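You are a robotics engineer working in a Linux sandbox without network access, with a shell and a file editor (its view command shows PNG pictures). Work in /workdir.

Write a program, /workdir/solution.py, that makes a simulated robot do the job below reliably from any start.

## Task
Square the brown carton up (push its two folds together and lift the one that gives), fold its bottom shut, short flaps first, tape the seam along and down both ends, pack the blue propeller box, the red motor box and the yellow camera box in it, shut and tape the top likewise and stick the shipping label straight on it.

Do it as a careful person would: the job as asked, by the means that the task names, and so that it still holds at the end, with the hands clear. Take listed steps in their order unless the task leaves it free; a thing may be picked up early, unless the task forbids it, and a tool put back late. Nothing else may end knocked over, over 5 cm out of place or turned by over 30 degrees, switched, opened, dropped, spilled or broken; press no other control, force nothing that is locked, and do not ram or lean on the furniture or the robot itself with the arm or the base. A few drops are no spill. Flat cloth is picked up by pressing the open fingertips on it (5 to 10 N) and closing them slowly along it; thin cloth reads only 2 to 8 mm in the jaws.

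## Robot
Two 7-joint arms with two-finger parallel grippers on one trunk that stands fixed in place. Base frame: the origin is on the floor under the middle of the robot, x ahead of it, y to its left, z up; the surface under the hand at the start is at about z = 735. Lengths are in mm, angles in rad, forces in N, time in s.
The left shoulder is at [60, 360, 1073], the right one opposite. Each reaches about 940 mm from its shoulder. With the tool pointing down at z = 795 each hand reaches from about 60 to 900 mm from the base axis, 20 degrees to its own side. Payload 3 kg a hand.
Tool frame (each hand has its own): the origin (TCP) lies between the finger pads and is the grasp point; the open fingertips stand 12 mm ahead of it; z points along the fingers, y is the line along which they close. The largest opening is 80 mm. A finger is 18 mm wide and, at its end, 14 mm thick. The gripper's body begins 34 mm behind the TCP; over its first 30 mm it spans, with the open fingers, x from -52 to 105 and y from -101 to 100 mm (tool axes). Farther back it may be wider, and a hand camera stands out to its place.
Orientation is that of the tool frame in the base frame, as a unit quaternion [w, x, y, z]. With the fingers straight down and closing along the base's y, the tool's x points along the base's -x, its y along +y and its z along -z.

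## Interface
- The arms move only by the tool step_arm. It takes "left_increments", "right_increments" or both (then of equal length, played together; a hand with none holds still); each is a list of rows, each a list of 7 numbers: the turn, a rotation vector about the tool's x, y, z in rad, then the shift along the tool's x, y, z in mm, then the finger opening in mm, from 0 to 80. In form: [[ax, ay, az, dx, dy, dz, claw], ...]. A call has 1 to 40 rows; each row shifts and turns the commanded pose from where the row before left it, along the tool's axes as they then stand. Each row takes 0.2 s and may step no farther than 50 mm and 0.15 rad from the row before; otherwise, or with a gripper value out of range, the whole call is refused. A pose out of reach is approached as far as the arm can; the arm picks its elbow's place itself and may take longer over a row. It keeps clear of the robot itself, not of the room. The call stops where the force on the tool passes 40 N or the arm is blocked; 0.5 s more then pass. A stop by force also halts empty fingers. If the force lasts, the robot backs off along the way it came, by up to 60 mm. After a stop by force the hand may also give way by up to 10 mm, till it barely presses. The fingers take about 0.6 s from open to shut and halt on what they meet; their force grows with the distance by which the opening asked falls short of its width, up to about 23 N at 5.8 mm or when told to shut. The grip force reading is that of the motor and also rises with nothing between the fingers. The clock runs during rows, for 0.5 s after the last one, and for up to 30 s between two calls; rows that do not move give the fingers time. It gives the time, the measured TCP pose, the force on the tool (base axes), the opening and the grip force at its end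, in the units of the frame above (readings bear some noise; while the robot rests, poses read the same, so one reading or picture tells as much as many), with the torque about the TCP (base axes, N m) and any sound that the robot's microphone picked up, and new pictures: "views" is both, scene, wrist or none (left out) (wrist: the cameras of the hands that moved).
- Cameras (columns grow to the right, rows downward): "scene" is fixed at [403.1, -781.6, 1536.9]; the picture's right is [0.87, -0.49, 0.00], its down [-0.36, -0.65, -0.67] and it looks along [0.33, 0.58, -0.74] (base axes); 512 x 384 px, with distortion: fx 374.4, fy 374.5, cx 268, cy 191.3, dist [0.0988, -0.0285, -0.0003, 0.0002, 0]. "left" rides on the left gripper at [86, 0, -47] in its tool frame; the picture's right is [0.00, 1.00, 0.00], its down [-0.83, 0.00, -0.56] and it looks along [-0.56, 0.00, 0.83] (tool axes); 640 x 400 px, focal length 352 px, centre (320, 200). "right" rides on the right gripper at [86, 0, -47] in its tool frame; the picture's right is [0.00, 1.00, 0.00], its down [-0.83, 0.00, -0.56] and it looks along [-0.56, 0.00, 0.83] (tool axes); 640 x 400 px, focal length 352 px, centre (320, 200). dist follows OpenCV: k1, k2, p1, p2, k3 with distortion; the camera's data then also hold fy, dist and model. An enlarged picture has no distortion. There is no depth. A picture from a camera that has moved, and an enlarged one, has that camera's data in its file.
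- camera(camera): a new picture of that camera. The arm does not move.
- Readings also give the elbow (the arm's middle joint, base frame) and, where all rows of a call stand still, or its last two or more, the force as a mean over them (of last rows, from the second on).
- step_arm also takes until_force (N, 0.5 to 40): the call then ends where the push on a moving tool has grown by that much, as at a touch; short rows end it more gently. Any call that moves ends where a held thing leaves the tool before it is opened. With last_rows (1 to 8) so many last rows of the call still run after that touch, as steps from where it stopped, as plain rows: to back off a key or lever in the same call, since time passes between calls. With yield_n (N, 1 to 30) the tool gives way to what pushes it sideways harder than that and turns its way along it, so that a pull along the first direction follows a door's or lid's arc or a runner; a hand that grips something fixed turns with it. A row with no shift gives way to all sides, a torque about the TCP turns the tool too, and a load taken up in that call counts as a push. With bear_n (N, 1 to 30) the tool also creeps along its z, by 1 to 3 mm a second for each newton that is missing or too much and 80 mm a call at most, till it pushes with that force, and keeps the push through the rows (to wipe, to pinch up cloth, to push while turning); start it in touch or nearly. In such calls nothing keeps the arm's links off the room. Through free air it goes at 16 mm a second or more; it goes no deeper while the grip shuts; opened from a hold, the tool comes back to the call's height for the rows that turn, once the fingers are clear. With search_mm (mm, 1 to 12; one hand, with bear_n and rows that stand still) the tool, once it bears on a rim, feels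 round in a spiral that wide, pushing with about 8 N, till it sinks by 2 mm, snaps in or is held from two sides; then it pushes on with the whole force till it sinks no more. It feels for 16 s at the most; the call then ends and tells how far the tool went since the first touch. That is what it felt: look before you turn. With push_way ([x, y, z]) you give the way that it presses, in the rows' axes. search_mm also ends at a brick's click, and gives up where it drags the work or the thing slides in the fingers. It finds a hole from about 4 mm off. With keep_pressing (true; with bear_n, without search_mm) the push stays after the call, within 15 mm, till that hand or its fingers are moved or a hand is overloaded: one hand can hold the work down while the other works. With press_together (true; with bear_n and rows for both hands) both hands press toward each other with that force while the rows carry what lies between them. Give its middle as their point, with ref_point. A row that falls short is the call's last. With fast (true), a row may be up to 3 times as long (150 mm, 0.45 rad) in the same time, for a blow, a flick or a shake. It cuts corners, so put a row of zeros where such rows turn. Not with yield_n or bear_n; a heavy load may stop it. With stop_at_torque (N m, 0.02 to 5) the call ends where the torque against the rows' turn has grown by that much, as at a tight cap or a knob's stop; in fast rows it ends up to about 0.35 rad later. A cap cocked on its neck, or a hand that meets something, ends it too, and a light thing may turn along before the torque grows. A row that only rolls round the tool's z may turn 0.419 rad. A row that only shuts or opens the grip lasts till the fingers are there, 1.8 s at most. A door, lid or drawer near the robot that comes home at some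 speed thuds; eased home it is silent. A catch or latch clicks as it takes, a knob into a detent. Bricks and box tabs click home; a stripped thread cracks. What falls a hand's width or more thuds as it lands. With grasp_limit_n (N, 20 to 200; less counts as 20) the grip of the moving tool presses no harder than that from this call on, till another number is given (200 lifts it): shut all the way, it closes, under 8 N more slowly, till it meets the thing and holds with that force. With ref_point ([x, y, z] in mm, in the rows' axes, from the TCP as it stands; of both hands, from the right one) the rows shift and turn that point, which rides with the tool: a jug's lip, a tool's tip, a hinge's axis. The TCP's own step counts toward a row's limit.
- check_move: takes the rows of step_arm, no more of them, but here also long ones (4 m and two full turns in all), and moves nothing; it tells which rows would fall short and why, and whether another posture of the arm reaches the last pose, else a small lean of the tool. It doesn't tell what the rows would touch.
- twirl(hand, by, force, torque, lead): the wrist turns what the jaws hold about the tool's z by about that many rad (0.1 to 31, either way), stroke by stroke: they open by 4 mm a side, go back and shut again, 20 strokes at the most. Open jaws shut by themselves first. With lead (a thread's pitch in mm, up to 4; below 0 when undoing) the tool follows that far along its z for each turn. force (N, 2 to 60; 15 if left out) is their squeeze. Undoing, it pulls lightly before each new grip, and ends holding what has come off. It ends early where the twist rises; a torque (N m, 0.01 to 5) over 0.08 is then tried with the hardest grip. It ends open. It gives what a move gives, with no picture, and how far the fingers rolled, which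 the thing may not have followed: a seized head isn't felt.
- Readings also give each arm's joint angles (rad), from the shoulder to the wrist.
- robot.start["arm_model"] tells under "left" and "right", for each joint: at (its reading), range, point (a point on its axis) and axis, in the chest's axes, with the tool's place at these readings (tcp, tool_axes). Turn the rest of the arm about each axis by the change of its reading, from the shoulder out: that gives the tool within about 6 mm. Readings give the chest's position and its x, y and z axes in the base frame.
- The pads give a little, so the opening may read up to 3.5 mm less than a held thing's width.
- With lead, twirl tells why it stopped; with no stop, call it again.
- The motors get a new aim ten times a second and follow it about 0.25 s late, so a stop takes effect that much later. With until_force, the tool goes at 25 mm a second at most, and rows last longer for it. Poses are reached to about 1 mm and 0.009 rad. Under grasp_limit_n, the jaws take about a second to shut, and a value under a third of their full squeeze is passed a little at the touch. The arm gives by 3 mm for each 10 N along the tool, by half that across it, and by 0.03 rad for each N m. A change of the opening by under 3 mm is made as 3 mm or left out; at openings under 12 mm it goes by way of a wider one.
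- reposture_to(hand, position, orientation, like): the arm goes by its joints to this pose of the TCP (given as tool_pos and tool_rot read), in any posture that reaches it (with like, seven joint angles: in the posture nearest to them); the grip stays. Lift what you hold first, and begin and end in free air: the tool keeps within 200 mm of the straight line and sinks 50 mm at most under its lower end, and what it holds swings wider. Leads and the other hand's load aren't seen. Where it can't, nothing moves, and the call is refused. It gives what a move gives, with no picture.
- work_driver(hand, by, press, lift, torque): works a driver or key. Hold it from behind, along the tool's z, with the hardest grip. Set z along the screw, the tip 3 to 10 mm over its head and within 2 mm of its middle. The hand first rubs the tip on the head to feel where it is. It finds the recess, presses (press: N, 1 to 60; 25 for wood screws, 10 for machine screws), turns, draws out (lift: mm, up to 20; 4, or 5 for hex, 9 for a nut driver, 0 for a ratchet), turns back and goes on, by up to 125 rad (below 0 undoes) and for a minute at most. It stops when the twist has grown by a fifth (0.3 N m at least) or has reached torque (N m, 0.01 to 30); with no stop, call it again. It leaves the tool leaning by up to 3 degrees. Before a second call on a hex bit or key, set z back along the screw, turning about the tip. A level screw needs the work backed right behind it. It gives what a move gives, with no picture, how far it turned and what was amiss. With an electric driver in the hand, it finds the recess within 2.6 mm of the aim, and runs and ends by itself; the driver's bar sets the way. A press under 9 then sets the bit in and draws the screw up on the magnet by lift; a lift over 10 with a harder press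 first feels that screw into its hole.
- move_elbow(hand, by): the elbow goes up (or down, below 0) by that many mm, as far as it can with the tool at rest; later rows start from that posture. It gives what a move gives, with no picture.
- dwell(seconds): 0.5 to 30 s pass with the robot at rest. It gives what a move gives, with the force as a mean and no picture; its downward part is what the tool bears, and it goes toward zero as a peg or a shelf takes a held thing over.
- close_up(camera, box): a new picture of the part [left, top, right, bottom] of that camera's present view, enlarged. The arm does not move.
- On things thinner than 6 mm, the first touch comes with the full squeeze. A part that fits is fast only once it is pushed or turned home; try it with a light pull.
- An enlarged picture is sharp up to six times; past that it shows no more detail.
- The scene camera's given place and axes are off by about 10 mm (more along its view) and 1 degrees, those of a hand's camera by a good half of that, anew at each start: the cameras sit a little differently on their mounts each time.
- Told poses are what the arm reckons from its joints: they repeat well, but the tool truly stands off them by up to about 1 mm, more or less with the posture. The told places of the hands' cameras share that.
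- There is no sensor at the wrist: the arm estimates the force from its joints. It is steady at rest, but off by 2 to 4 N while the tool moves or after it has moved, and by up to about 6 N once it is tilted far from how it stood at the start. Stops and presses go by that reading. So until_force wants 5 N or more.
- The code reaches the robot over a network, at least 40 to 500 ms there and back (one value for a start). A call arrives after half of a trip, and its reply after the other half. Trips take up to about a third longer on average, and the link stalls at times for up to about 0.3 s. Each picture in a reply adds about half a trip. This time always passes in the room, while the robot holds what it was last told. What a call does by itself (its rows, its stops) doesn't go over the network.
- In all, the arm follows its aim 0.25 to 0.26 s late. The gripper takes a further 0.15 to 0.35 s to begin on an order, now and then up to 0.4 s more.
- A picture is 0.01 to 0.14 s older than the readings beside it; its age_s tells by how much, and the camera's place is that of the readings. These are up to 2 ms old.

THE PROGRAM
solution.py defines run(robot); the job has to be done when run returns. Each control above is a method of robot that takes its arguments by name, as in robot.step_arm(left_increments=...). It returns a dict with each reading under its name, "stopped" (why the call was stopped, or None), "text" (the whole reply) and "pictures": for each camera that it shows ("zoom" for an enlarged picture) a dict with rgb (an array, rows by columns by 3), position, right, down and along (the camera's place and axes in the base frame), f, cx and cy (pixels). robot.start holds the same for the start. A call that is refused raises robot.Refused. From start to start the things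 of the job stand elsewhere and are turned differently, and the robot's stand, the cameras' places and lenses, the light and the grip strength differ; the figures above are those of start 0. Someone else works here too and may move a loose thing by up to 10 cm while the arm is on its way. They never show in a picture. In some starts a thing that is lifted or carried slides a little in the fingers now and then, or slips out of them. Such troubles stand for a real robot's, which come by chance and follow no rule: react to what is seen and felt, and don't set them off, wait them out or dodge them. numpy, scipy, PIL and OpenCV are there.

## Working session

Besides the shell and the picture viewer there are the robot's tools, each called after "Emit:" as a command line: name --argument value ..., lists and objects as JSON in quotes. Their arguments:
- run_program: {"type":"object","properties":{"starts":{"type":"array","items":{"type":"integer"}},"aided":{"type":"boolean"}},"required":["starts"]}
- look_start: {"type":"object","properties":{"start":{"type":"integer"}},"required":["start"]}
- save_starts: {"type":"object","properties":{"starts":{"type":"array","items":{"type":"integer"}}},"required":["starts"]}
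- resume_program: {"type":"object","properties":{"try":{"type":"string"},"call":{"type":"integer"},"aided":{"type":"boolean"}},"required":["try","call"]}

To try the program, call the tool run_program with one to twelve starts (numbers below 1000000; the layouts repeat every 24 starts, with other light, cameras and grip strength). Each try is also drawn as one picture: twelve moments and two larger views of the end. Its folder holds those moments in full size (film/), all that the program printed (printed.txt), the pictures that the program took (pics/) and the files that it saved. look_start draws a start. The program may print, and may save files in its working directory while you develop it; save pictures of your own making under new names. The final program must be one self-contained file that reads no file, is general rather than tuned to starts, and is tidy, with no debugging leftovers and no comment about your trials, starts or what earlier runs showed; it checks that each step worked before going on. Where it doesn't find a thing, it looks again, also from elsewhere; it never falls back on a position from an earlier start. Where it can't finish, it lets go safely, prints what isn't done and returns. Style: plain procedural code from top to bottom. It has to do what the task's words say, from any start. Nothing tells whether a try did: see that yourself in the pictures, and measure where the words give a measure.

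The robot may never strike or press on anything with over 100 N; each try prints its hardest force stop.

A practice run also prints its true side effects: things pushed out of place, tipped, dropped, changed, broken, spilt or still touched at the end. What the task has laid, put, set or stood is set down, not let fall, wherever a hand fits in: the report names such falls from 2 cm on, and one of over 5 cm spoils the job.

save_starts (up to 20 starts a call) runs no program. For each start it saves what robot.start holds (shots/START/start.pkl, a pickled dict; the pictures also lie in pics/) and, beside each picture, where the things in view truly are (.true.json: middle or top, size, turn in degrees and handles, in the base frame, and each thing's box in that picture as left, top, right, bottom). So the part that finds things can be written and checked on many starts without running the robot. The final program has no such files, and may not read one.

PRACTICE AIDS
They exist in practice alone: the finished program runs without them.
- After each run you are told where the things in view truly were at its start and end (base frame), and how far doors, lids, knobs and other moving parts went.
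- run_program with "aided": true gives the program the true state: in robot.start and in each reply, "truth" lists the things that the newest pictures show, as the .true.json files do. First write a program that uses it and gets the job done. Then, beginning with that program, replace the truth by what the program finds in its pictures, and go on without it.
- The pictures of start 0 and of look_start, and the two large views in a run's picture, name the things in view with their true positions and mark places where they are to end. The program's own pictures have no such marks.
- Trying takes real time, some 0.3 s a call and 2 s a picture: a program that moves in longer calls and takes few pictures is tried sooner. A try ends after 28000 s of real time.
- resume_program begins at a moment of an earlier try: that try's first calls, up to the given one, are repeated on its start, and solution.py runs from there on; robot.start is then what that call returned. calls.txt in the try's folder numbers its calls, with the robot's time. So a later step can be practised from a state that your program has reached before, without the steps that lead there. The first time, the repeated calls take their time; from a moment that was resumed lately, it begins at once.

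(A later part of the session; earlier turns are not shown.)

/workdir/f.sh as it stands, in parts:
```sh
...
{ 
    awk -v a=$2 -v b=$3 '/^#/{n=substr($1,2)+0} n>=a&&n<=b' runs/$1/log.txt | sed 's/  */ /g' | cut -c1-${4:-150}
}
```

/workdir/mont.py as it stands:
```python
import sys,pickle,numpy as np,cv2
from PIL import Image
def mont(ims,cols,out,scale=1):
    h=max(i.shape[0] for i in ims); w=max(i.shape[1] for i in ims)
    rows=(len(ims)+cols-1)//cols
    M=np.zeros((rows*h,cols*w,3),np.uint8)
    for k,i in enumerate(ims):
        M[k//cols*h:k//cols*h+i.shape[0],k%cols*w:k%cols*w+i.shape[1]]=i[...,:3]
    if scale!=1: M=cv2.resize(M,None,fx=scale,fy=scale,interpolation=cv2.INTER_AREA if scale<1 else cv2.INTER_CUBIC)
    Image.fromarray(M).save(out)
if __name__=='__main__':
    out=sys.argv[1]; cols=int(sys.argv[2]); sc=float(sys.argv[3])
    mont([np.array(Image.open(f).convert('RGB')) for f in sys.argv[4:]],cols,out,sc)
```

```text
start 6: the program ran to its end; ended at 277 s after 113 calls; force stops 1, the hardest at 40 N; side effects: order carton back bottom is still touched; order carton front bottom is still touched; order gun is still touched; picture: runs/088_start6/film.png
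truly, at the start (base frame, mm): brown carton middle [662.0, -179.0, 737.0], turned -77.0 degrees; blue propeller box middle [734.0, 244.0, 750.0], turned 18.0 degrees; brown carton inside top [619.0, -189.0, 823.0], turned -77.0 degrees; red motor box middle [624.0, 128.0, 752.0], turned 19.0 degrees; yellow camera box middle [570.0, 34.0, 752.0], turned 71.0 degrees; shipping label middle [797.0, 54.0, 810.0], turned -66.0 degrees; brown carton back bottom flap middle [609.0, -365.0, 747.0], turned to 0.0 degrees (shut 90.0, open 0.0); brown carton right bottom flap middle [620.0, -399.0, 740.0], turned to -0.0 degrees (shut 90.0, open 0.0); brown carton back wall middle [700.0, -344.0, 747.0], turned to 178.0 degrees (shut 90.0, open 0.0); brown carton right wall middle [708.0, -379.0, 740.0], turned to 2.0 degrees (shut 90.0, open 0.0); brown carton front bottom flap middle [571.0, -200.0, 737.0], turned to 0.0 degrees (shut 90.0, open 0.0); brown carton left bottom flap middle [567.0, -165.0, 744.0], turned to 0.0 degrees (shut 90.0, open 0.0); brown carton left wall middle [654.0, -145.0, 744.0], turned to 2.0 degrees (shut 90.0, open 0.0); brown carton back top flap middle [792.0, -324.0, 747.0], turned to 0.0 degrees (shut 90.0, open 0.0); brown carton right top flap middle [796.0, -359.0, 740.0], turned to -0.0 degrees (shut 90.0, open 0.0); red tape gun middle [703.0, -563.0, 764.0], turned 7.0 degrees
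truly, at the end (base frame, mm): brown carton middle [651.0, -244.0, 873.0], turned 15.0 degrees; blue propeller box middle [734.0, 244.0, 750.0], turned 18.0 degrees; brown carton inside top [628.0, -160.0, 917.0], turned 15.0 degrees; red motor box middle [576.0, 270.0, 752.0], turned -90.0 degrees; shipping label middle [797.0, 54.0, 810.0], turned -66.0 degrees; brown carton left bottom flap middle [555.0, -181.0, 919.0], turned to 89.6 degrees (shut 90.0, open 0.0); red tape gun middle [721.0, -289.0, 924.0], turned 1.0 degrees; brown carton left wall middle [514.0, -190.0, 871.0], turned to 87.7 degrees (shut 90.0, open 0.0); brown carton front bottom flap middle [639.0, -202.0, 926.0], turned to 85.7 degrees (shut 90.0, open 0.0); brown carton back bottom flap middle [623.0, -116.0, 925.0], turned to 87.3 degrees (shut 90.0, open 0.0); brown carton back wall middle [612.0, -74.0, 872.0], turned to 92.3 degrees (shut 90.0, open 0.0); brown carton left top flap middle [514.0, -190.0, 781.0], turned to 0.0 degrees (shut 90.0, open 0.0); brown carton front top flap middle [651.0, -243.0, 779.0], turned to 1.1 degrees (shut 90.0, open 0.0); brown carton right bottom flap middle [706.0, -137.0, 920.0], turned to 90.1 degrees (shut 90.0, open 0.0); brown carton right wall middle [749.0, -127.0, 874.0], turned to 87.7 degrees (shut 90.0, open 0.0); brown carton back top flap middle [613.0, -75.0, 779.0], turned to 1.2 degrees (shut 90.0, open 0.0)
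truly, parts that move: brown carton back bottom flap turns from 90 (shut) to 0 (open) degrees: 0 at the start, -2.7 to 90.3 on the way, 87.3 at the end; brown carton right bottom flap turns from 90 (shut) to 0 (open) degrees: -0 at the start, -0 to 172 on the way, 90.1 at the end; brown carton back wall turns from 90 (shut) to 0 (open) degrees: 178 at the start, 88.2 to 178 on the way, 92.3 at the end; brown carton right wall turns from 90 (shut) to 0 (open) degrees: 2 at the start, 2 to 91.8 on the way, 87.7 at the end; brown carton front bottom flap turns from 90 (shut) to 0 (open) degrees: 0 at the start, 0 to 90.3 on the way, 85.7 at the end; brown carton left bottom flap turns from 90 (shut) to 0 (open) degrees: 0 at the start, 0 to 164.8 on the way, 89.6 at the end; brown carton left wall turns from 90 (shut) to 0 (open) degrees: 2 at the start, 2 to 91.8 on the way, 87.7 at the end; brown carton back top flap turns from 90 (shut) to 0 (open) degrees: 0 at the start, -0.1 to 1.8 on the way, 1.2 at the end

start 7: the program ran to its end; ended at 288 s after 113 calls; force stops 1, the hardest at 42 N; side effects: order carton back bottom is still touched; order carton front bottom is still touched; order gun is still touched; picture: runs/088_start7/film.png
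truly, at the start (base frame, mm): brown carton middle [761.0, -243.0, 737.0], turned -94.0 degrees; blue propeller box middle [628.0, 91.0, 750.0], turned 17.0 degrees; brown carton inside top [716.0, -239.0, 823.0], turned -94.0 degrees; red motor box middle [591.0, -53.0, 752.0], turned -67.0 degrees; yellow camera box middle [647.0, 246.0, 752.0], turned -56.0 degrees; shipping label middle [820.0, 94.0, 810.0], turned -98.0 degrees; brown carton front bottom flap middle [667.0, -235.0, 737.0], turned to 0.0 degrees (shut 90.0, open 0.0); brown carton left bottom flap middle [674.0, -201.0, 744.0], turned to 0.0 degrees (shut 90.0, open 0.0); brown carton back bottom flap middle [654.0, -405.0, 747.0], turned to 0.0 degrees (shut 90.0, open 0.0); brown carton right bottom flap middle [655.0, -440.0, 740.0], turned to -0.0 degrees (shut 90.0, open 0.0); brown carton left wall middle [763.0, -208.0, 744.0], turned to 2.0 degrees (shut 90.0, open 0.0); brown carton back wall middle [748.0, -412.0, 747.0], turned to 178.0 degrees (shut 90.0, open 0.0); label feeder middle [846.0, 90.0, 772.0], turned -98.0 degrees
truly, at the end (base frame, mm): brown carton middle [655.0, -228.0, 872.0], turned 15.0 degrees; blue propeller box middle [800.0, 285.0, 750.0], turned 0.0 degrees; brown carton inside top [632.0, -145.0, 916.0], turned 15.0 degrees; red motor box middle [574.0, 149.0, 752.0], turned -90.0 degrees; yellow camera box middle [647.0, 246.0, 752.0], turned -56.0 degrees; shipping label middle [820.0, 94.0, 810.0], turned -98.0 degrees; brown carton left bottom flap middle [560.0, -166.0, 918.0], turned to 90.0 degrees (shut 90.0, open 0.0); red tape gun middle [716.0, -310.0, 913.0], turned -17.0 degrees; brown carton left wall middle [518.0, -176.0, 871.0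], turned to 87.7 degrees (shut 90.0, open 0.0); brown carton front bottom flap middle [644.0, -187.0, 926.0], turned to 84.9 degrees (shut 90.0, open 0.0); brown carton back bottom flap middle [627.0, -101.0, 925.0], turned to 86.3 degrees (shut 90.0, open 0.0); brown carton back wall middle [615.0, -59.0, 872.0], turned to 92.3 degrees (shut 90.0, open 0.0); brown carton left top flap middle [518.0, -176.0, 782.0], turned to 0.0 degrees (shut 90.0, open 0.0); brown carton right bottom flap middle [711.0, -121.0, 919.0], turned to 89.7 degrees (shut 90.0, open 0.0); brown carton front top flap middle [655.0, -228.0, 778.0], turned to 1.1 degrees (shut 90.0, open 0.0); brown carton back top flap middle [616.0, -60.0, 778.0], turned to 0.5 degrees (shut 90.0, open 0.0)
truly, parts that move: brown carton front bottom flap turns from 90 (shut) to 0 (open) degrees: 0 at the start, 0 to 90.3 on the way, 84.9 at the end; brown carton left bottom flap turns from 90 (shut) to 0 (open) degrees: 0 at the start, 0 to 172 on the way, 90 at the end; brown carton back bottom flap turns from 90 (shut) to 0 (open) degrees: 0 at the start, -2.8 to 90.3 on the way, 86.3 at the end; brown carton right bottom flap turns from 90 (shut) to 0 (open) degrees: -0 at the start, -0 to 169.1 on the way, 89.7 at the end; brown carton left wall turns from 90 (shut) to 0 (open) degrees: 2 at the start, 2 to 91.3 on the way, 87.7 at the end; brown carton back wall turns from 90 (shut) to 0 (open) degrees: 178 at the start, 88.7 to 178 on the way, 92.3 at the end; brown carton back top flap turns from 90 (shut) to 0 (open) degrees: 0 at the start, -0.2 to 1.1 on the way, 0.5 at the end; brown carton front top flap turns from 90 (shut) to 0 (open) degrees: 0 at the start, 0 to 1.5 on the way, 1.1 at the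 end

start 8: the program ran to its end; ended at 214 s after 87 calls; force stops 1, the hardest at 40 N; side effects: order carton back bottom is still touched; order carton front bottom is still touched; order gun is still touched; picture: runs/088_start8/film.png
truly, at the start (base frame, mm): brown carton middle [705.0, -70.0, 737.0], turned -90.0 degrees; blue propeller box middle [747.0, 333.0, 750.0], turned 92.0 degrees; brown carton inside top [660.0, -70.0, 823.0], turned -90.0 degrees; red motor box middle [651.0, 280.0, 752.0], turned -178.0 degrees; yellow camera box middle [554.0, 326.0, 752.0], turned -17.0 degrees; shipping label middle [805.0, 185.0, 810.0], turned -90.0 degrees; brown carton back bottom flap middle [611.0, -240.0, 747.0], turned to 0.0 degrees (shut 90.0, open 0.0); brown carton back wall middle [705.0, -240.0, 747.0], turned to 178.0 degrees (shut 90.0, open 0.0); brown carton front bottom flap middle [611.0, -70.0, 737.0], turned to 0.0 degrees (shut 90.0, open 0.0); brown carton left bottom flap middle [615.0, -35.0, 744.0], turned to 0.0 degrees (shut 90.0, open 0.0); brown carton left wall middle [705.0, -35.0, 744.0], turned to 2.0 degrees (shut 90.0, open 0.0); brown carton back top flap middle [799.0, -240.0, 747.0], turned to 0.0 degrees (shut 90.0, open 0.0); brown carton front top flap middle [799.0, -70.0, 737.0], turned to 0.0 degrees (shut 90.0, open 0.0); brown carton left top flap middle [795.0, -35.0, 744.0], turned to 0.0 degrees (shut 90.0, open 0.0); red tape gun middle [719.0, -488.0, 764.0], turned 5.0 degrees
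truly, at the end (base frame, mm): brown carton middle [665.0, -216.0, 873.0], turned 16.0 degrees; blue propeller box middle [747.0, 333.0, 750.0], turned 92.0 degrees; brown carton inside top [640.0, -133.0, 917.0], turned 16.0 degrees; red motor box middle [651.0, 280.0, 752.0], turned -178.0 degrees; yellow camera box middle [554.0, 326.0, 752.0], turned -17.0 degrees; shipping label middle [805.0, 185.0, 810.0], turned -90.0 degrees; brown carton left bottom flap middle [568.0, -155.0, 919.0], turned to 89.4 degrees (shut 90.0, open 0.0); red tape gun middle [750.0, -239.0, 943.0], turned -8.0 degrees; brown carton left wall middle [526.0, -165.0, 871.0], turned to 87.7 degrees (shut 90.0, open 0.0); brown carton front bottom flap middle [652.0, -176.0, 934.0], turned to 76.1 degrees (shut 90.0, open 0.0); brown carton back bottom flap middle [634.0, -88.0, 931.0], turned to 80.2 degrees (shut 90.0, open 0.0); brown carton right bottom flap middle [718.0, -108.0, 920.0], turned to 90.1 degrees (shut 90.0, open 0.0); brown carton back wall middle [623.0, -47.0, 873.0], turned to 92.3 degrees (shut 90.0, open 0.0); brown carton left top flap middle [528.0, -165.0, 781.0], turned to 0.0 degrees (shut 90.0, open 0.0); brown carton right wall middle [761.0, -98.0, 874.0], turned to 87.7 degrees (shut 90.0, open 0.0); brown carton front top flap middle [666.0, -215.0, 779.0], turned to 0.8 degrees (shut 90.0, open 0.0)
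truly, parts that move: brown carton back bottom flap turns from 90 (shut) to 0 (open) degrees: 0 at the start, -2.7 to 90.3 on the way, 80.2 at the end; brown carton back wall turns from 90 (shut) to 0 (open) degrees: 178 at the start, 87.3 to 178 on the way, 92.3 at the end; brown carton front bottom flap turns from 90 (shut) to 0 (open) degrees: 0 at the start, 0 to 90.3 on the way, 76.1 at the end; brown carton left bottom flap turns from 90 (shut) to 0 (open) degrees: 0 at the start, 0 to 165.9 on the way, 89.4 at the end; brown carton left wall turns from 90 (shut) to 0 (open) degrees: 2 at the start, 2 to 92.7 on the way, 87.7 at the end; brown carton back top flap turns from 90 (shut) to 0 (open) degrees: 0 at the start, -0.5 to 0.8 on the way, 0.4 at the end; brown carton front top flap turns from 90 (shut) to 0 (open) degrees: 0 at the start, 0 to 1.2 on the way, 0.8 at the end; brown carton left top flap turns from 90 (shut) to 0 (open) degrees: 0 at the start, 0 to 0 on the way, 0 at the end

start 9: the program ran to its end; ended at 278 s after 103 calls; force stops 1, the hardest at 40 N; side effects: order carton back bottom is still touched; order carton front bottom is still touched; order gun is still touched; picture: runs/088_start9/film.png
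truly, at the start (base frame, mm): brown carton middle [673.0, -100.0, 737.0], turned -67.0 degrees; blue propeller box middle [635.0, 159.0, 750.0], turned -178.0 degrees; brown carton inside top [632.0, -117.0, 823.0], turned -67.0 degrees; red motor box middle [725.0, 86.0, 752.0], turned -168.0 degrees; yellow camera box middle [760.0, 256.0, 752.0], turned -148.0 degrees; shipping label middle [831.0, 68.0, 810.0], turned -101.0 degrees; brown carton back bottom flap middle [652.0, -293.0, 747.0], turned to 0.0 degrees (shut 90.0, open 0.0); brown carton front bottom flap middle [587.0, -136.0, 737.0], turned to 0.0 degrees (shut 90.0, open 0.0); brown carton left bottom flap middle [577.0, -102.0, 744.0], turned to 0.0 degrees (shut 90.0, open 0.0); brown carton back wall middle [739.0, -256.0, 747.0], turned to 178.0 degrees (shut 90.0, open 0.0); brown carton left wall middle [659.0, -67.0, 744.0], turned to 2.0 degrees (shut 90.0, open 0.0); brown carton back top flap middle [825.0, -220.0, 747.0], turned to 0.0 degrees (shut 90.0, open 0.0); brown carton front top flap middle [760.0, -63.0, 737.0], turned to 0.0 degrees (shut 90.0, open 0.0); brown carton left top flap middle [742.0, -33.0, 744.0], turned to 0.0 degrees (shut 90.0, open 0.0); label feeder middle [857.0, 63.0, 772.0], turned -101.0 degrees
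truly, at the end (base frame, mm): brown carton middle [652.0, -233.0, 871.0], turned 16.0 degrees; blue propeller box middle [635.0, 159.0, 750.0], turned -178.0 degrees; brown carton inside top [628.0, -149.0, 916.0], turned 16.0 degrees; red motor box middle [650.0, 286.0, 752.0], turned 90.0 degrees; yellow camera box middle [760.0, 256.0, 752.0], turned -148.0 degrees; shipping label middle [831.0, 68.0, 810.0], turned -101.0 degrees; brown carton left bottom flap middle [556.0, -171.0, 918.0], turned to 90.0 degrees (shut 90.0, open 0.0); brown carton left wall middle [514.0, -181.0, 871.0], turned to 87.7 degrees (shut 90.0, open 0.0); red tape gun middle [731.0, -287.0, 911.0], turned -13.0 degrees; brown carton front bottom flap middle [640.0, -191.0, 925.0], turned to 86.2 degrees (shut 90.0, open 0.0); brown carton back bottom flap middle [622.0, -106.0, 924.0], turned to 87.3 degrees (shut 90.0, open 0.0); brown carton back wall middle [611.0, -64.0, 871.0], turned to 92.3 degrees (shut 90.0, open 0.0); brown carton left top flap middle [514.0, -181.0, 781.0], turned to 0.0 degrees (shut 90.0, open 0.0); brown carton right bottom flap middle [706.0, -126.0, 918.0], turned to 89.7 degrees (shut 90.0, open 0.0); brown carton front top flap middle [651.0, -232.0, 778.0], turned to 1.2 degrees (shut 90.0, open 0.0); brown carton right wall middle [748.0, -115.0, 871.0], turned to 87.7 degrees (shut 90.0, open 0.0)
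truly, parts that move: brown carton back bottom flap turns from 90 (shut) to 0 (open) degrees: 0 at the start, -2.8 to 90.3 on the way, 87.3 at the end; brown carton front bottom flap turns from 90 (shut) to 0 (open) degrees: 0 at the start, 0 to 90.3 on the way, 86.2 at the end; brown carton left bottom flap turns from 90 (shut) to 0 (open) degrees: 0 at the start, 0 to 172 on the way, 90 at the end; brown carton back wall turns from 90 (shut) to 0 (open) degrees: 178 at the start, 87.5 to 178 on the way, 92.3 at the end; brown carton left wall turns from 90 (shut) to 0 (open) degrees: 2 at the start, 2 to 92.5 on the way, 87.7 at the end; brown carton back top flap turns from 90 (shut) to 0 (open) degrees: 0 at the start, -0.2 to 0.9 on the way, 0.4 at the end; brown carton front top flap turns from 90 (shut) to 0 (open) degrees: 0 at the start, 0 to 1.7 on the way, 1.2 at the end; brown carton left top flap turns from 90 (shut) to 0 (open) degrees: 0 at the start, 0 to 0 on the way, 0 at the end

start 10: the program ran to its end; ended at 310 s after 114 calls; force stops 1, the hardest at 40 N; side effects: order carton back bottom is still touched; order carton front bottom is still touched; order gun is still touched; picture: runs/088_start10/film.png
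truly, at the start (base frame, mm): brown carton middle [644.0, -124.0, 737.0], turned -97.0 degrees; blue propeller box middle [600.0, 280.0, 750.0], turned -41.0 degrees; brown carton inside top [600.0, -119.0, 823.0], turned -97.0 degrees; red motor box middle [602.0, 73.0, 752.0], turned 123.0 degrees; yellow camera box middle [514.0, 61.0, 752.0], turned -106.0 degrees; shipping label middle [790.0, 82.0, 810.0], turned -96.0 degrees; brown carton back bottom flap middle [531.0, -282.0, 747.0], turned to 0.0 degrees (shut 90.0, open 0.0); brown carton back wall middle [624.0, -293.0, 747.0], turned to 178.0 degrees (shut 90.0, open 0.0); brown carton back top flap middle [718.0, -304.0, 747.0], turned to 0.0 degrees (shut 90.0, open 0.0); brown carton front bottom flap middle [551.0, -113.0, 737.0], turned to 0.0 degrees (shut 90.0, open 0.0); brown carton left bottom flap middle [559.0, -79.0, 744.0], turned to 0.0 degrees (shut 90.0, open 0.0); brown carton left wall middle [648.0, -89.0, 744.0], turned to 2.0 degrees (shut 90.0, open 0.0); brown carton front top flap middle [737.0, -135.0, 737.0], turned to 0.0 degrees (shut 90.0, open 0.0); red tape gun middle [738.0, -514.0, 764.0], turned 6.0 degrees; brown carton left top flap middle [737.0, -100.0, 744.0], turned to 0.0 degrees (shut 90.0, open 0.0); label feeder middle [816.0, 79.0, 772.0], turned -96.0 degrees
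truly, at the end (base frame, mm): brown carton middle [629.0, -214.0, 871.0], turned 23.0 degrees; blue propeller box middle [600.0, 280.0, 750.0], turned -41.0 degrees; brown carton inside top [595.0, -135.0, 916.0], turned 23.0 degrees; red motor box middle [752.0, 269.0, 752.0], turned 90.0 degrees; yellow camera box middle [662.0, 374.0, 752.0], turned 0.0 degrees; shipping label middle [790.0, 82.0, 810.0], turned -96.0 degrees; brown carton left bottom flap middle [526.0, -166.0, 918.0], turned to 90.0 degrees (shut 90.0, open 0.0); red tape gun middle [707.0, -267.0, 917.0], turned 4.0 degrees; brown carton left wall middle [486.0, -181.0, 871.0], turned to 87.7 degrees (shut 90.0, open 0.0); brown carton front bottom flap middle [612.0, -175.0, 924.0], turned to 87.5 degrees (shut 90.0, open 0.0); brown carton back bottom flap middle [584.0, -92.0, 924.0], turned to 87.7 degrees (shut 90.0, open 0.0); brown carton back wall middle [567.0, -52.0, 871.0], turned to 92.3 degrees (shut 90.0, open 0.0); brown carton left top flap middle [486.0, -181.0, 782.0], turned to 0.0 degrees (shut 90.0, open 0.0); brown carton front top flap middle [629.0, -213.0, 778.0], turned to 1.7 degrees (shut 90.0, open 0.0); brown carton right bottom flap middle [670.0, -101.0, 918.0], turned to 90.0 degrees (shut 90.0, open 0.0); brown carton back top flap middle [567.0, -52.0, 778.0], turned to 0.3 degrees (shut 90.0, open 0.0)
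truly, parts that move: brown carton back bottom flap turns from 90 (shut) to 0 (open) degrees: 0 at the start, -2.8 to 90.3 on the way, 87.7 at the end; brown carton back wall turns from 90 (shut) to 0 (open) degrees: 178 at the start, 87.9 to 178 on the way, 92.3 at the end; brown carton back top flap turns from 90 (shut) to 0 (open) degrees: 0 at the start, -1.6 to 0.7 on the way, 0.3 at the end; brown carton front bottom flap turns from 90 (shut) to 0 (open) degrees: 0 at the start, 0 to 90.3 on the way, 87.5 at the end; brown carton left bottom flap turns from 90 (shut) to 0 (open) degrees: 0 at the start, 0 to 171.7 on the way, 90 at the end; brown carton left wall turns from 90 (shut) to 0 (open) degrees: 2 at the start, 2 to 92.2 on the way, 87.7 at the end; brown carton front top flap turns from 90 (shut) to 0 (open) degrees: 0 at the start, 0 to 3.3 on the way, 1.7 at the end; brown carton left top flap turns from 90 (shut) to 0 (open) degrees: 0 at the start, 0 to 0 on the way, 0 at the end

start 11: the program ran to its end; ended at 365 s after 133 calls; force stops 1, the hardest at 48 N; side effects: order carton back bottom is still touched; order carton front bottom is still touched; order gun is still touched; picture: runs/088_start11/film.png
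truly, at the start (base frame, mm): brown carton middle [768.0, -254.0, 737.0], turned -116.0 degrees; blue propeller box middle [788.0, 166.0, 750.0], turned 133.0 degrees; brown carton inside top [728.0, -234.0, 823.0], turned -116.0 degrees; red motor box middle [738.0, -37.0, 752.0], turned -7.0 degrees; yellow camera box middle [629.0, 122.0, 752.0], turned 58.0 degrees; shipping label middle [875.0, -15.0, 810.0], turned -113.0 degrees; brown carton back bottom flap middle [609.0, -365.0, 747.0], turned to 0.0 degrees (shut 90.0, open 0.0); brown carton right bottom flap middle [597.0, -398.0, 740.0], turned to -0.0 degrees (shut 90.0, open 0.0); brown carton front bottom flap middle [684.0, -212.0, 737.0], turned to 0.0 degrees (shut 90.0, open 0.0); brown carton left bottom flap middle [703.0, -182.0, 744.0], turned to 0.0 degrees (shut 90.0, open 0.0); brown carton back wall middle [693.0, -406.0, 747.0], turned to 178.0 degrees (shut 90.0, open 0.0); brown carton left wall middle [784.0, -222.0, 744.0], turned to 2.0 degrees (shut 90.0, open 0.0); brown carton back top flap middle [778.0, -448.0, 747.0], turned to 0.0 degrees (shut 90.0, open 0.0); label feeder middle [899.0, -26.0, 772.0], turned -113.0 degrees
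truly, at the end (base frame, mm): brown carton middle [673.0, -225.0, 871.0], turned 7.0 degrees; blue propeller box middle [789.0, 260.0, 750.0], turned -180.0 degrees; brown carton inside top [663.0, -139.0, 916.0], turned 7.0 degrees; red motor box middle [744.0, 154.0, 752.0], turned 0.0 degrees; shipping label middle [875.0, -15.0, 810.0], turned -113.0 degrees; brown carton left bottom flap middle [588.0, -149.0, 918.0], turned to 89.6 degrees (shut 90.0, open 0.0); red tape gun middle [740.0, -295.0, 921.0], turned -21.0 degrees; brown carton left wall middle [545.0, -153.0, 871.0], turned to 87.7 degrees (shut 90.0, open 0.0); brown carton front bottom flap middle [668.0, -182.0, 926.0], turned to 85.0 degrees (shut 90.0, open 0.0); brown carton back bottom flap middle [664.0, -95.0, 925.0], turned to 86.5 degrees (shut 90.0, open 0.0); brown carton back wall middle [659.0, -52.0, 871.0], turned to 92.3 degrees (shut 90.0, open 0.0); brown carton left top flap middle [545.0, -153.0, 782.0], turned to 0.0 degrees (shut 90.0, open 0.0); brown carton right bottom flap middle [744.0, -127.0, 918.0], turned to 90.1 degrees (shut 90.0, open 0.0); brown carton front top flap middle [673.0, -224.0, 778.0], turned to 0.8 degrees (shut 90.0, open 0.0); brown carton right wall middle [787.0, -124.0, 871.0], turned to 87.7 degrees (shut 90.0, open 0.0); brown carton back top flap middle [659.0, -53.0, 778.0], turned to 1.0 degrees (shut 90.0, open 0.0)
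truly, parts that move: brown carton back bottom flap turns from 90 (shut) to 0 (open) degrees: 0 at the start, -2.7 to 90.3 on the way, 86.5 at the end; brown carton right bottom flap turns from 90 (shut) to 0 (open) degrees: -0 at the start, -0 to 172 on the way, 90.1 at the end; brown carton front bottom flap turns from 90 (shut) to 0 (open) degrees: 0 at the start, 0 to 90.3 on the way, 85 at the end; brown carton left bottom flap turns from 90 (shut) to 0 (open) degrees: 0 at the start, 0 to 166.1 on the way, 89.6 at the end; brown carton back wall turns from 90 (shut) to 0 (open) degrees: 178 at the start, 87.8 to 178 on the way, 92.3 at the end; brown carton left wall turns from 90 (shut) to 0 (open) degrees: 2 at the start, 2 to 92.2 on the way, 87.7 at the end; brown carton back top flap turns from 90 (shut) to 0 (open) degrees: 0 at the start, 0 to 1.2 on the way, 1 at the end; brown carton front top flap turns from 90 (shut) to 0 (open) degrees: 0 at the start, 0 to 1.4 on the way, 0.8 at the end

start 12: the program ran to its end; ended at 417 s after 162 calls; force stops 1, the hardest at 40 N; side effects: order carton back bottom is still touched; order carton front bottom is still touched; picture: runs/088_start12/film.png
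truly, at the start (base frame, mm): blue propeller box middle [628.0, 103.0, 750.0], turned 33.0 degrees; brown carton inside top [608.0, -270.0, 823.0], turned -102.0 degrees; red motor box middle [564.0, 0.0, 752.0], turned 4.0 degrees; yellow camera box middle [672.0, -52.0, 752.0], turned -147.0 degrees; shipping label middle [809.0, -38.0, 810.0], turned -74.0 degrees; brown carton back bottom flap middle [525.0, -426.0, 747.0], turned to 0.0 degrees (shut 90.0, open 0.0); brown carton front bottom flap middle [560.0, -260.0, 737.0], turned to 0.0 degrees (shut 90.0, open 0.0); brown carton right bottom flap middle [521.0, -462.0, 740.0], turned to -0.0 degrees (shut 90.0, open 0.0); brown carton back wall middle [616.0, -446.0, 747.0], turned to 178.0 degrees (shut 90.0, open 0.0); brown carton left bottom flap middle [571.0, -227.0, 744.0], turned to 0.0 degrees (shut 90.0, open 0.0); brown carton right wall middle [609.0, -480.0, 740.0], turned to 2.0 degrees (shut 90.0, open 0.0); brown carton left wall middle [659.0, -245.0, 744.0], turned to 2.0 degrees (shut 90.0, open 0.0); brown carton back top flap middle [708.0, -465.0, 747.0], turned to 0.0 degrees (shut 90.0, open 0.0); brown carton front top flap middle [744.0, -299.0, 737.0], turned to 0.0 degrees (shut 90.0, open 0.0); brown carton left top flap middle [747.0, -264.0, 744.0], turned to 0.0 degrees (shut 90.0, open 0.0); red tape gun middle [659.0, -662.0, 764.0], turned -2.0 degrees
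truly, at the end (base frame, mm): brown carton middle [612.0, -259.0, 873.0], turned 22.0 degrees; blue propeller box middle [628.0, 240.0, 750.0], turned -180.0 degrees; brown carton inside top [579.0, -178.0, 918.0], turned 22.0 degrees; red motor box middle [628.0, 136.0, 752.0], turned 0.0 degrees; yellow camera box middle [749.0, 151.0, 752.0], turned 90.0 degrees; shipping label middle [809.0, -38.0, 810.0], turned -74.0 degrees; brown carton left bottom flap middle [510.0, -208.0, 919.0], turned to 90.1 degrees (shut 90.0, open 0.0); brown carton left wall middle [469.0, -222.0, 871.0], turned to 87.7 degrees (shut 90.0, open 0.0); brown carton front bottom flap middle [595.0, -219.0, 925.0], turned to 88.8 degrees (shut 90.0, open 0.0); brown carton back bottom flap middle [569.0, -135.0, 925.0], turned to 88.9 degrees (shut 90.0, open 0.0); brown carton back wall middle [554.0, -95.0, 873.0], turned to 92.3 degrees (shut 90.0, open 0.0); brown carton left top flap middle [471.0, -221.0, 781.0], turned to 0.0 degrees (shut 90.0, open 0.0); brown carton right bottom flap middle [655.0, -146.0, 921.0], turned to 90.1 degrees (shut 90.0, open 0.0); brown carton front top flap middle [613.0, -257.0, 779.0], turned to 2.1 degrees (shut 90.0, open 0.0); brown carton back top flap middle [555.0, -95.0, 779.0], turned to 0.5 degrees (shut 90.0, open 0.0); brown carton right wall middle [696.0, -132.0, 875.0], turned to 87.7 degrees (shut 90.0, open 0.0)
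truly, parts that move: brown carton back bottom flap turns from 90 (shut) to 0 (open) degrees: 0 at the start, -2.8 to 90.3 on the way, 88.9 at the end; brown carton front bottom flap turns from 90 (shut) to 0 (open) degrees: 0 at the start, 0 to 90.3 on the way, 88.8 at the end; brown carton right bottom flap turns from 90 (shut) to 0 (open) degrees: -0 at the start, -0 to 172 on the way, 90.1 at the end; brown carton back wall turns from 90 (shut) to 0 (open) degrees: 178 at the start, 87.2 to 178 on the way, 92.3 at the end; brown carton left bottom flap turns from 90 (shut) to 0 (open) degrees: 0 at the start, 0 to 167.2 on the way, 90.1 at the end; brown carton right wall turns from 90 (shut) to 0 (open) degrees: 2 at the start, 2 to 92.8 on the way, 87.7 at the end; brown carton left wall turns from 90 (shut) to 0 (open) degrees: 2 at the start, 2 to 92.8 on the way, 87.7 at the end; brown carton back top flap turns from 90 (shut) to 0 (open) degrees: 0 at the start, -0.9 to 1.5 on the way, 0.5 at the end

start 13: the program ran to its end; ended at 277 s after 112 calls; force stops 1, the hardest at 41 N; side effects: order carton back bottom is still touched; order carton front bottom is still touched; order gun is still touched; picture: runs/088_start13/film.png
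truly, at the start (base frame, mm): brown carton middle [655.0, -108.0, 737.0], turned -82.0 degrees; blue propeller box middle [729.0, 350.0, 750.0], turned 99.0 degrees; brown carton inside top [611.0, -114.0, 823.0], turned -82.0 degrees; red motor box middle [688.0, 127.0, 752.0], turned -167.0 degrees; yellow camera box middle [629.0, 311.0, 752.0], turned 160.0 degrees; shipping label middle [839.0, 268.0, 810.0], turned -115.0 degrees; brown carton front bottom flap middle [562.0, -120.0, 737.0], turned to 0.0 degrees (shut 90.0, open 0.0); brown carton left bottom flap middle [561.0, -85.0, 744.0], turned to 0.0 degrees (shut 90.0, open 0.0); brown carton back bottom flap middle [584.0, -289.0, 747.0], turned to 0.0 degrees (shut 90.0, open 0.0); brown carton left wall middle [650.0, -73.0, 744.0], turned to 2.0 degrees (shut 90.0, open 0.0); brown carton back wall middle [677.0, -277.0, 747.0], turned to 178.0 degrees (shut 90.0, open 0.0); brown carton left top flap middle [740.0, -62.0, 744.0], turned to 0.0 degrees (shut 90.0, open 0.0); brown carton front top flap middle [748.0, -96.0, 737.0], turned to 0.0 degrees (shut 90.0, open 0.0); brown carton back top flap middle [770.0, -264.0, 747.0], turned to 0.0 degrees (shut 90.0, open 0.0); label feeder middle [863.0, 257.0, 772.0], turned -115.0 degrees
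truly, at the end (base frame, mm): brown carton middle [685.0, -171.0, 871.0], turned 0.0 degrees; blue propeller box middle [728.0, 419.0, 750.0], turned -180.0 degrees; brown carton inside top [684.0, -84.0, 916.0], turned 0.0 degrees; red motor box middle [669.0, 209.0, 752.0], turned 180.0 degrees; yellow camera box middle [629.0, 311.0, 752.0], turned 160.0 degrees; shipping label middle [839.0, 268.0, 810.0], turned -115.0 degrees; brown carton left bottom flap middle [609.0, -86.0, 918.0], turned to 90.0 degrees (shut 90.0, open 0.0); red tape gun middle [747.0, -241.0, 921.0], turned -29.0 degrees; brown carton left wall middle [566.0, -85.0, 871.0], turned to 87.7 degrees (shut 90.0, open 0.0); brown carton front bottom flap middle [685.0, -128.0, 927.0], turned to 83.5 degrees (shut 90.0, open 0.0); brown carton back bottom flap middle [691.0, -41.0, 926.0], turned to 85.4 degrees (shut 90.0, open 0.0); brown carton back wall middle [691.0, 2.0, 871.0], turned to 92.3 degrees (shut 90.0, open 0.0); brown carton right bottom flap middle [766.0, -83.0, 918.0], turned to 89.6 degrees (shut 90.0, open 0.0); brown carton left top flap middle [566.0, -85.0, 782.0], turned to 0.0 degrees (shut 90.0, open 0.0); brown carton front top flap middle [685.0, -171.0, 778.0], turned to 0.1 degrees (shut 90.0, open 0.0); brown carton right wall middle [810.0, -84.0, 871.0], turned to 87.7 degrees (shut 90.0, open 0.0)
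truly, parts that move: brown carton front bottom flap turns from 90 (shut) to 0 (open) degrees: 0 at the start, 0 to 90.3 on the way, 83.5 at the end; brown carton left bottom flap turns from 90 (shut) to 0 (open) degrees: 0 at the start, 0 to 172 on the way, 90 at the end; brown carton back bottom flap turns from 90 (shut) to 0 (open) degrees: 0 at the start, -2.7 to 90.3 on the way, 85.4 at the end; brown carton left wall turns from 90 (shut) to 0 (open) degrees: 2 at the start, 2 to 92.5 on the way, 87.7 at the end; brown carton back wall turns from 90 (shut) to 0 (open) degrees: 178 at the start, 87.5 to 178 on the way, 92.3 at the end; brown carton left top flap turns from 90 (shut) to 0 (open) degrees: 0 at the start, 0 to 0 on the way, 0 at the end; brown carton front top flap turns from 90 (shut) to 0 (open) degrees: 0 at the start, 0 to 1.2 on the way, 0.1 at the end; brown carton back top flap turns from 90 (shut) to 0 (open) degrees: 0 at the start, 0 to 0.4 on the way, 0 at the end

start 21: the program ran to its end; ended at 300 s after 119 calls; force stops 1, the hardest at 44 N; side effects: order carton back bottom is still touched; order carton front bottom is still touched; order gun is still touched; picture: runs/088_start21/film.png
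truly, at the start (base frame, mm): brown carton middle [655.0, -220.0, 737.0], turned -90.0 degrees; blue propeller box middle [566.0, 212.0, 750.0], turned -164.0 degrees; brown carton inside top [610.0, -220.0, 823.0], turned -90.0 degrees; red motor box middle [514.0, 53.0, 752.0], turned -21.0 degrees; yellow camera box middle [568.0, -56.0, 752.0], turned 165.0 degrees; shipping label middle [755.0, 35.0, 810.0], turned -90.0 degrees; brown carton front bottom flap middle [561.0, -220.0, 737.0], turned to 0.0 degrees (shut 90.0, open 0.0); brown carton back bottom flap middle [561.0, -390.0, 747.0], turned to 0.0 degrees (shut 90.0, open 0.0); brown carton left bottom flap middle [565.0, -185.0, 744.0], turned to 0.0 degrees (shut 90.0, open 0.0); brown carton back wall middle [655.0, -390.0, 747.0], turned to 178.0 degrees (shut 90.0, open 0.0); brown carton left wall middle [655.0, -185.0, 744.0], turned to 2.0 degrees (shut 90.0, open 0.0); brown carton right bottom flap middle [565.0, -425.0, 740.0], turned to -0.0 degrees (shut 90.0, open 0.0); brown carton front top flap middle [749.0, -220.0, 737.0], turned to 0.0 degrees (shut 90.0, open 0.0); brown carton left top flap middle [745.0, -185.0, 744.0], turned to 0.0 degrees (shut 90.0, open 0.0); brown carton back top flap middle [749.0, -390.0, 747.0], turned to 0.0 degrees (shut 90.0, open 0.0); label feeder middle [781.0, 35.0, 772.0], turned -90.0 degrees
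truly, at the end (base frame, mm): brown carton middle [619.0, -240.0, 873.0], turned 23.0 degrees; blue propeller box middle [566.0, 212.0, 750.0], turned -164.0 degrees; brown carton inside top [584.0, -160.0, 917.0], turned 23.0 degrees; red motor box middle [720.0, 272.0, 752.0], turned -90.0 degrees; shipping label middle [755.0, 35.0, 810.0], turned -90.0 degrees; brown carton left bottom flap middle [515.0, -192.0, 919.0], turned to 90.0 degrees (shut 90.0, open 0.0); red tape gun middle [688.0, -284.0, 928.0], turned 9.0 degrees; brown carton left wall middle [475.0, -207.0, 871.0], turned to 87.7 degrees (shut 90.0, open 0.0); brown carton front bottom flap middle [601.0, -200.0, 926.0], turned to 86.1 degrees (shut 90.0, open 0.0); brown carton back bottom flap middle [572.0, -118.0, 925.0], turned to 87.6 degrees (shut 90.0, open 0.0); brown carton back wall middle [556.0, -78.0, 873.0], turned to 92.3 degrees (shut 90.0, open 0.0); brown carton left top flap middle [477.0, -207.0, 781.0], turned to 0.0 degrees (shut 90.0, open 0.0); brown carton right bottom flap middle [658.0, -126.0, 921.0], turned to 89.9 degrees (shut 90.0, open 0.0); brown carton front top flap middle [619.0, -238.0, 779.0], turned to 1.8 degrees (shut 90.0, open 0.0); brown carton back top flap middle [557.0, -78.0, 779.0], turned to 0.7 degrees (shut 90.0, open 0.0); brown carton right wall middle [699.0, -111.0, 874.0], turned to 87.7 degrees (shut 90.0, open 0.0)
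truly, parts that move: brown carton front bottom flap turns from 90 (shut) to 0 (open) degrees: 0 at the start, 0 to 90.3 on the way, 86.1 at the end; brown carton back bottom flap turns from 90 (shut) to 0 (open) degrees: 0 at the start, -2.9 to 90.3 on the way, 87.6 at the end; brown carton left bottom flap turns from 90 (shut) to 0 (open) degrees: 0 at the start, 0 to 171.5 on the way, 90 at the end; brown carton back wall turns from 90 (shut) to 0 (open) degrees: 178 at the start, 88.7 to 178 on the way, 92.3 at the end; brown carton left wall turns from 90 (shut) to 0 (open) degrees: 2 at the start, 2 to 91.3 on the way, 87.7 at the end; brown carton right bottom flap turns from 90 (shut) to 0 (open) degrees: -0 at the start, -0 to 169.5 on the way, 89.9 at the end; brown carton front top flap turns from 90 (shut) to 0 (open) degrees: 0 at the start, 0 to 3.8 on the way, 1.8 at the end; brown carton left top flap turns from 90 (shut) to 0 (open) degrees: 0 at the start, 0 to 0 on the way, 0 at the end
```

```bash
cd /workdir; for s in 8 9 12; do grep -B3 -A3 FAIL runs/088_start$s/log.txt | sed 's/  */ /g' | cut -c1-200; done; grep -B4 -A1 FAIL runs/088_start2/log.txt | sed 's/  */ /g' | cut -c1-200; grep -h "l(.*g50 r(.*g80" runs/088_*/log.txt | grep -v "e(.*F(.*,-\?[0-2],.*) g50" | awk '{print $2,$4}' | tr '\n' ' '; python3 mont.py v/c.png 2 1 runs/088_start8/s01.png runs/088_start9/s01.png
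```

```text
#84 r(681,-509,765) e(-1,-2,1) F(1,0,3) g22 M-0.13 gf44 
#85 r(681,-509,809) e(-1,-1,0) F(0,0,-4) g22 M-0.17 gf44 
#86 r(703,-244,969) e(-50,-144,-87) F(0,-1,-5) g22 M-0.32 gf44 stopped in row 12 (right hand): the force on the tool passed its limit at 40 N (the readin 
FAIL Blocked('a hand ran into something') [('tape_bottom', 1611), ('tape', 1337), ('tape_seam', 1258), ('go', 157), ('move', 151)]
 q [0.75 0.58 0.05 1.58 0.02 0.87 1.09] [ 0.26 0.52 -0.35 1.73 1.1 1.32 0.07]
 snap s01
 T (665,-216,873,16,90) bbF=80 fbF=76 gun(-47,18,18) t14
#100 r(777,-577,764) e(0,0,0) F(1,-2,0) g22 M-0.08 gf21 
#101 r(778,-576,808) e(0,0,-1) F(1,-2,-3) g22 M0.11 gf20 
#102 r(682,-287,934) e(-71,-175,-122) F(0,-2,-3) g26 M0.14 gf21 stopped in row 10 (left hand): the force on the tool passed its limit at 40 N (the reading 
FAIL Blocked('a hand ran into something') [('tape_bottom', 1611), ('tape', 1337), ('tape_seam', 1258), ('go', 157), ('move', 151)]
 q [ 0.79 0.65 0.05 1.47 -0.04 0.98 1.11] [ 0.38 0.49 -0.49 1.88 1.09 1.17 -0.11]
 snap s01
 T (652,-233,871,16,90) bbF=87 fbF=86 gun(-49,14,18) t14
#159 r(520,-520,1089) e(0,0,-1) F(1,0,0) g40 the right forearm leant on something, up to 13 N
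#160 r(520,-520,1089) e(0,0,-1) F(0,0,0) g40 
#161 r(664,-258,1065) e(144,262,-25) F(4,-1,3) g40 stopped (left hand): the force on the tool passed its limit at 40 N (the readings are from the left wrist leant on something, up to 23 N
FAIL Blocked('a hand ran into something') [('tape_bottom', 1611), ('tape', 1336), ('take_gun', 1221), ('draw_gun_home', 1212), ('travel', 238), ('reposture', 213)]
 q [ 0.89 0.67 0.02 1.44 -0.02 1.03 1.29] [-0.06 0.31 0.41 1.7 -0.58 1.38 -0.54]
 snap s01
 T bbF=90 fbF=90 lbF=90
#49 r(417,-209,1062) e(0,0,0) F(0,0,1) g80 
#51 l(543,19,771) e(0,0,0) F(1,0,1) g50 r(542,-385,778) e(1,1,-1) F(2,-1,2) g80 
#52 l(543,19,751) e(0,0,0) F(0,0,3) g50 r(542,-385,758) e(1,1,0) F(0,0,0) g80 
#53 l(544,7,750) e(1,16,2) F(0,3,4) g50 r(542,-372,758) e(0,-15,0) F(0,-3,0) g80 stopped in row 5 (left hand): the force on the tool passed its limit at 40 N (the readings 
FAIL Blocked('a hand ran into something') [('square_carton', 1598), ('square_up', 990), ('through', 981), ('move', 151)]
 q [ 0.55 0.7 0.07 1.97 -0.14 0.5 -0.85] [ 0.34 0.51 -0.3 2.37 0.7 0.36 -0.57]
l(648,-7,750) F(-2,30,8) l(648,-7,750) F(-1,27,7) l(646,-6,750) F(1,12,2) l(648,39,755) F(-1,16,9) l(550,7,750) F(-3,33,9) l(550,7,750) F(-3,31,9) l(550,8,750) F(1,13,5) l(646,-5,750) F(-3,29,8) l(646,-5,750) F(-4,28,8) l(644,-3,750) F(0,10,2) l(647,41,756) F(-3,15,9) l(554,-11,750) F(-3,35,9) l(554,-11,750) F(-1,32,6) l(553,-10,750) F(2,15,2) l(555,35,755) F(-2,19,10) l(646,101,750) F(-3,27,5) l(646,101,750) F(-2,25,4) l(645,102,749) F(-1,11,1) l(647,148,755) F(-1,18,7) l(544,4,751) F(-5,31,12) l(544,4,751) F(-4,28,11) l(544,6,750) F(0,14,7) l(543,5,751) F(0,8,5) l(544,7,750) F(0,3,4) l(548,-7,751) F(-3,31,9) l(549,-7,751) F(-2,29,8) l(548,-6,751) F(1,11,3) l(550,38,757) F(-1,19,12) l(595,-8,750) F(-4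,30,6) l(595,-8,750) F(-4,28,7) l(594,-7,749) F(-1,11,1) l(595,37,755) F(-1,15,9) l(587,-8,750) F(-6,30,7) l(587,-8,750) F(-5,28,6) l(586,-7,750) F(-2,11,1) l(584,37,756) F(-3,17,8) l(599,-11,750) F(0,31,6) l(599,-11,750) F(1,29,5) l(597,-10,750) F(2,12,1) l(599,35,755) F(0,17,8) l(601,31,750) F(-2,31,7) l(601,31,750) F(0,28,6) l(601,33,750) F(0,13,4) l(603,78,755) F(-3,16,9) l(594,-10,750) F(-7,30,12) l(594,-10,750) F(-6,29,12) l(594,-9,750) F(-2,10,7) l(594,35,754) F(-4,15,9) 
```

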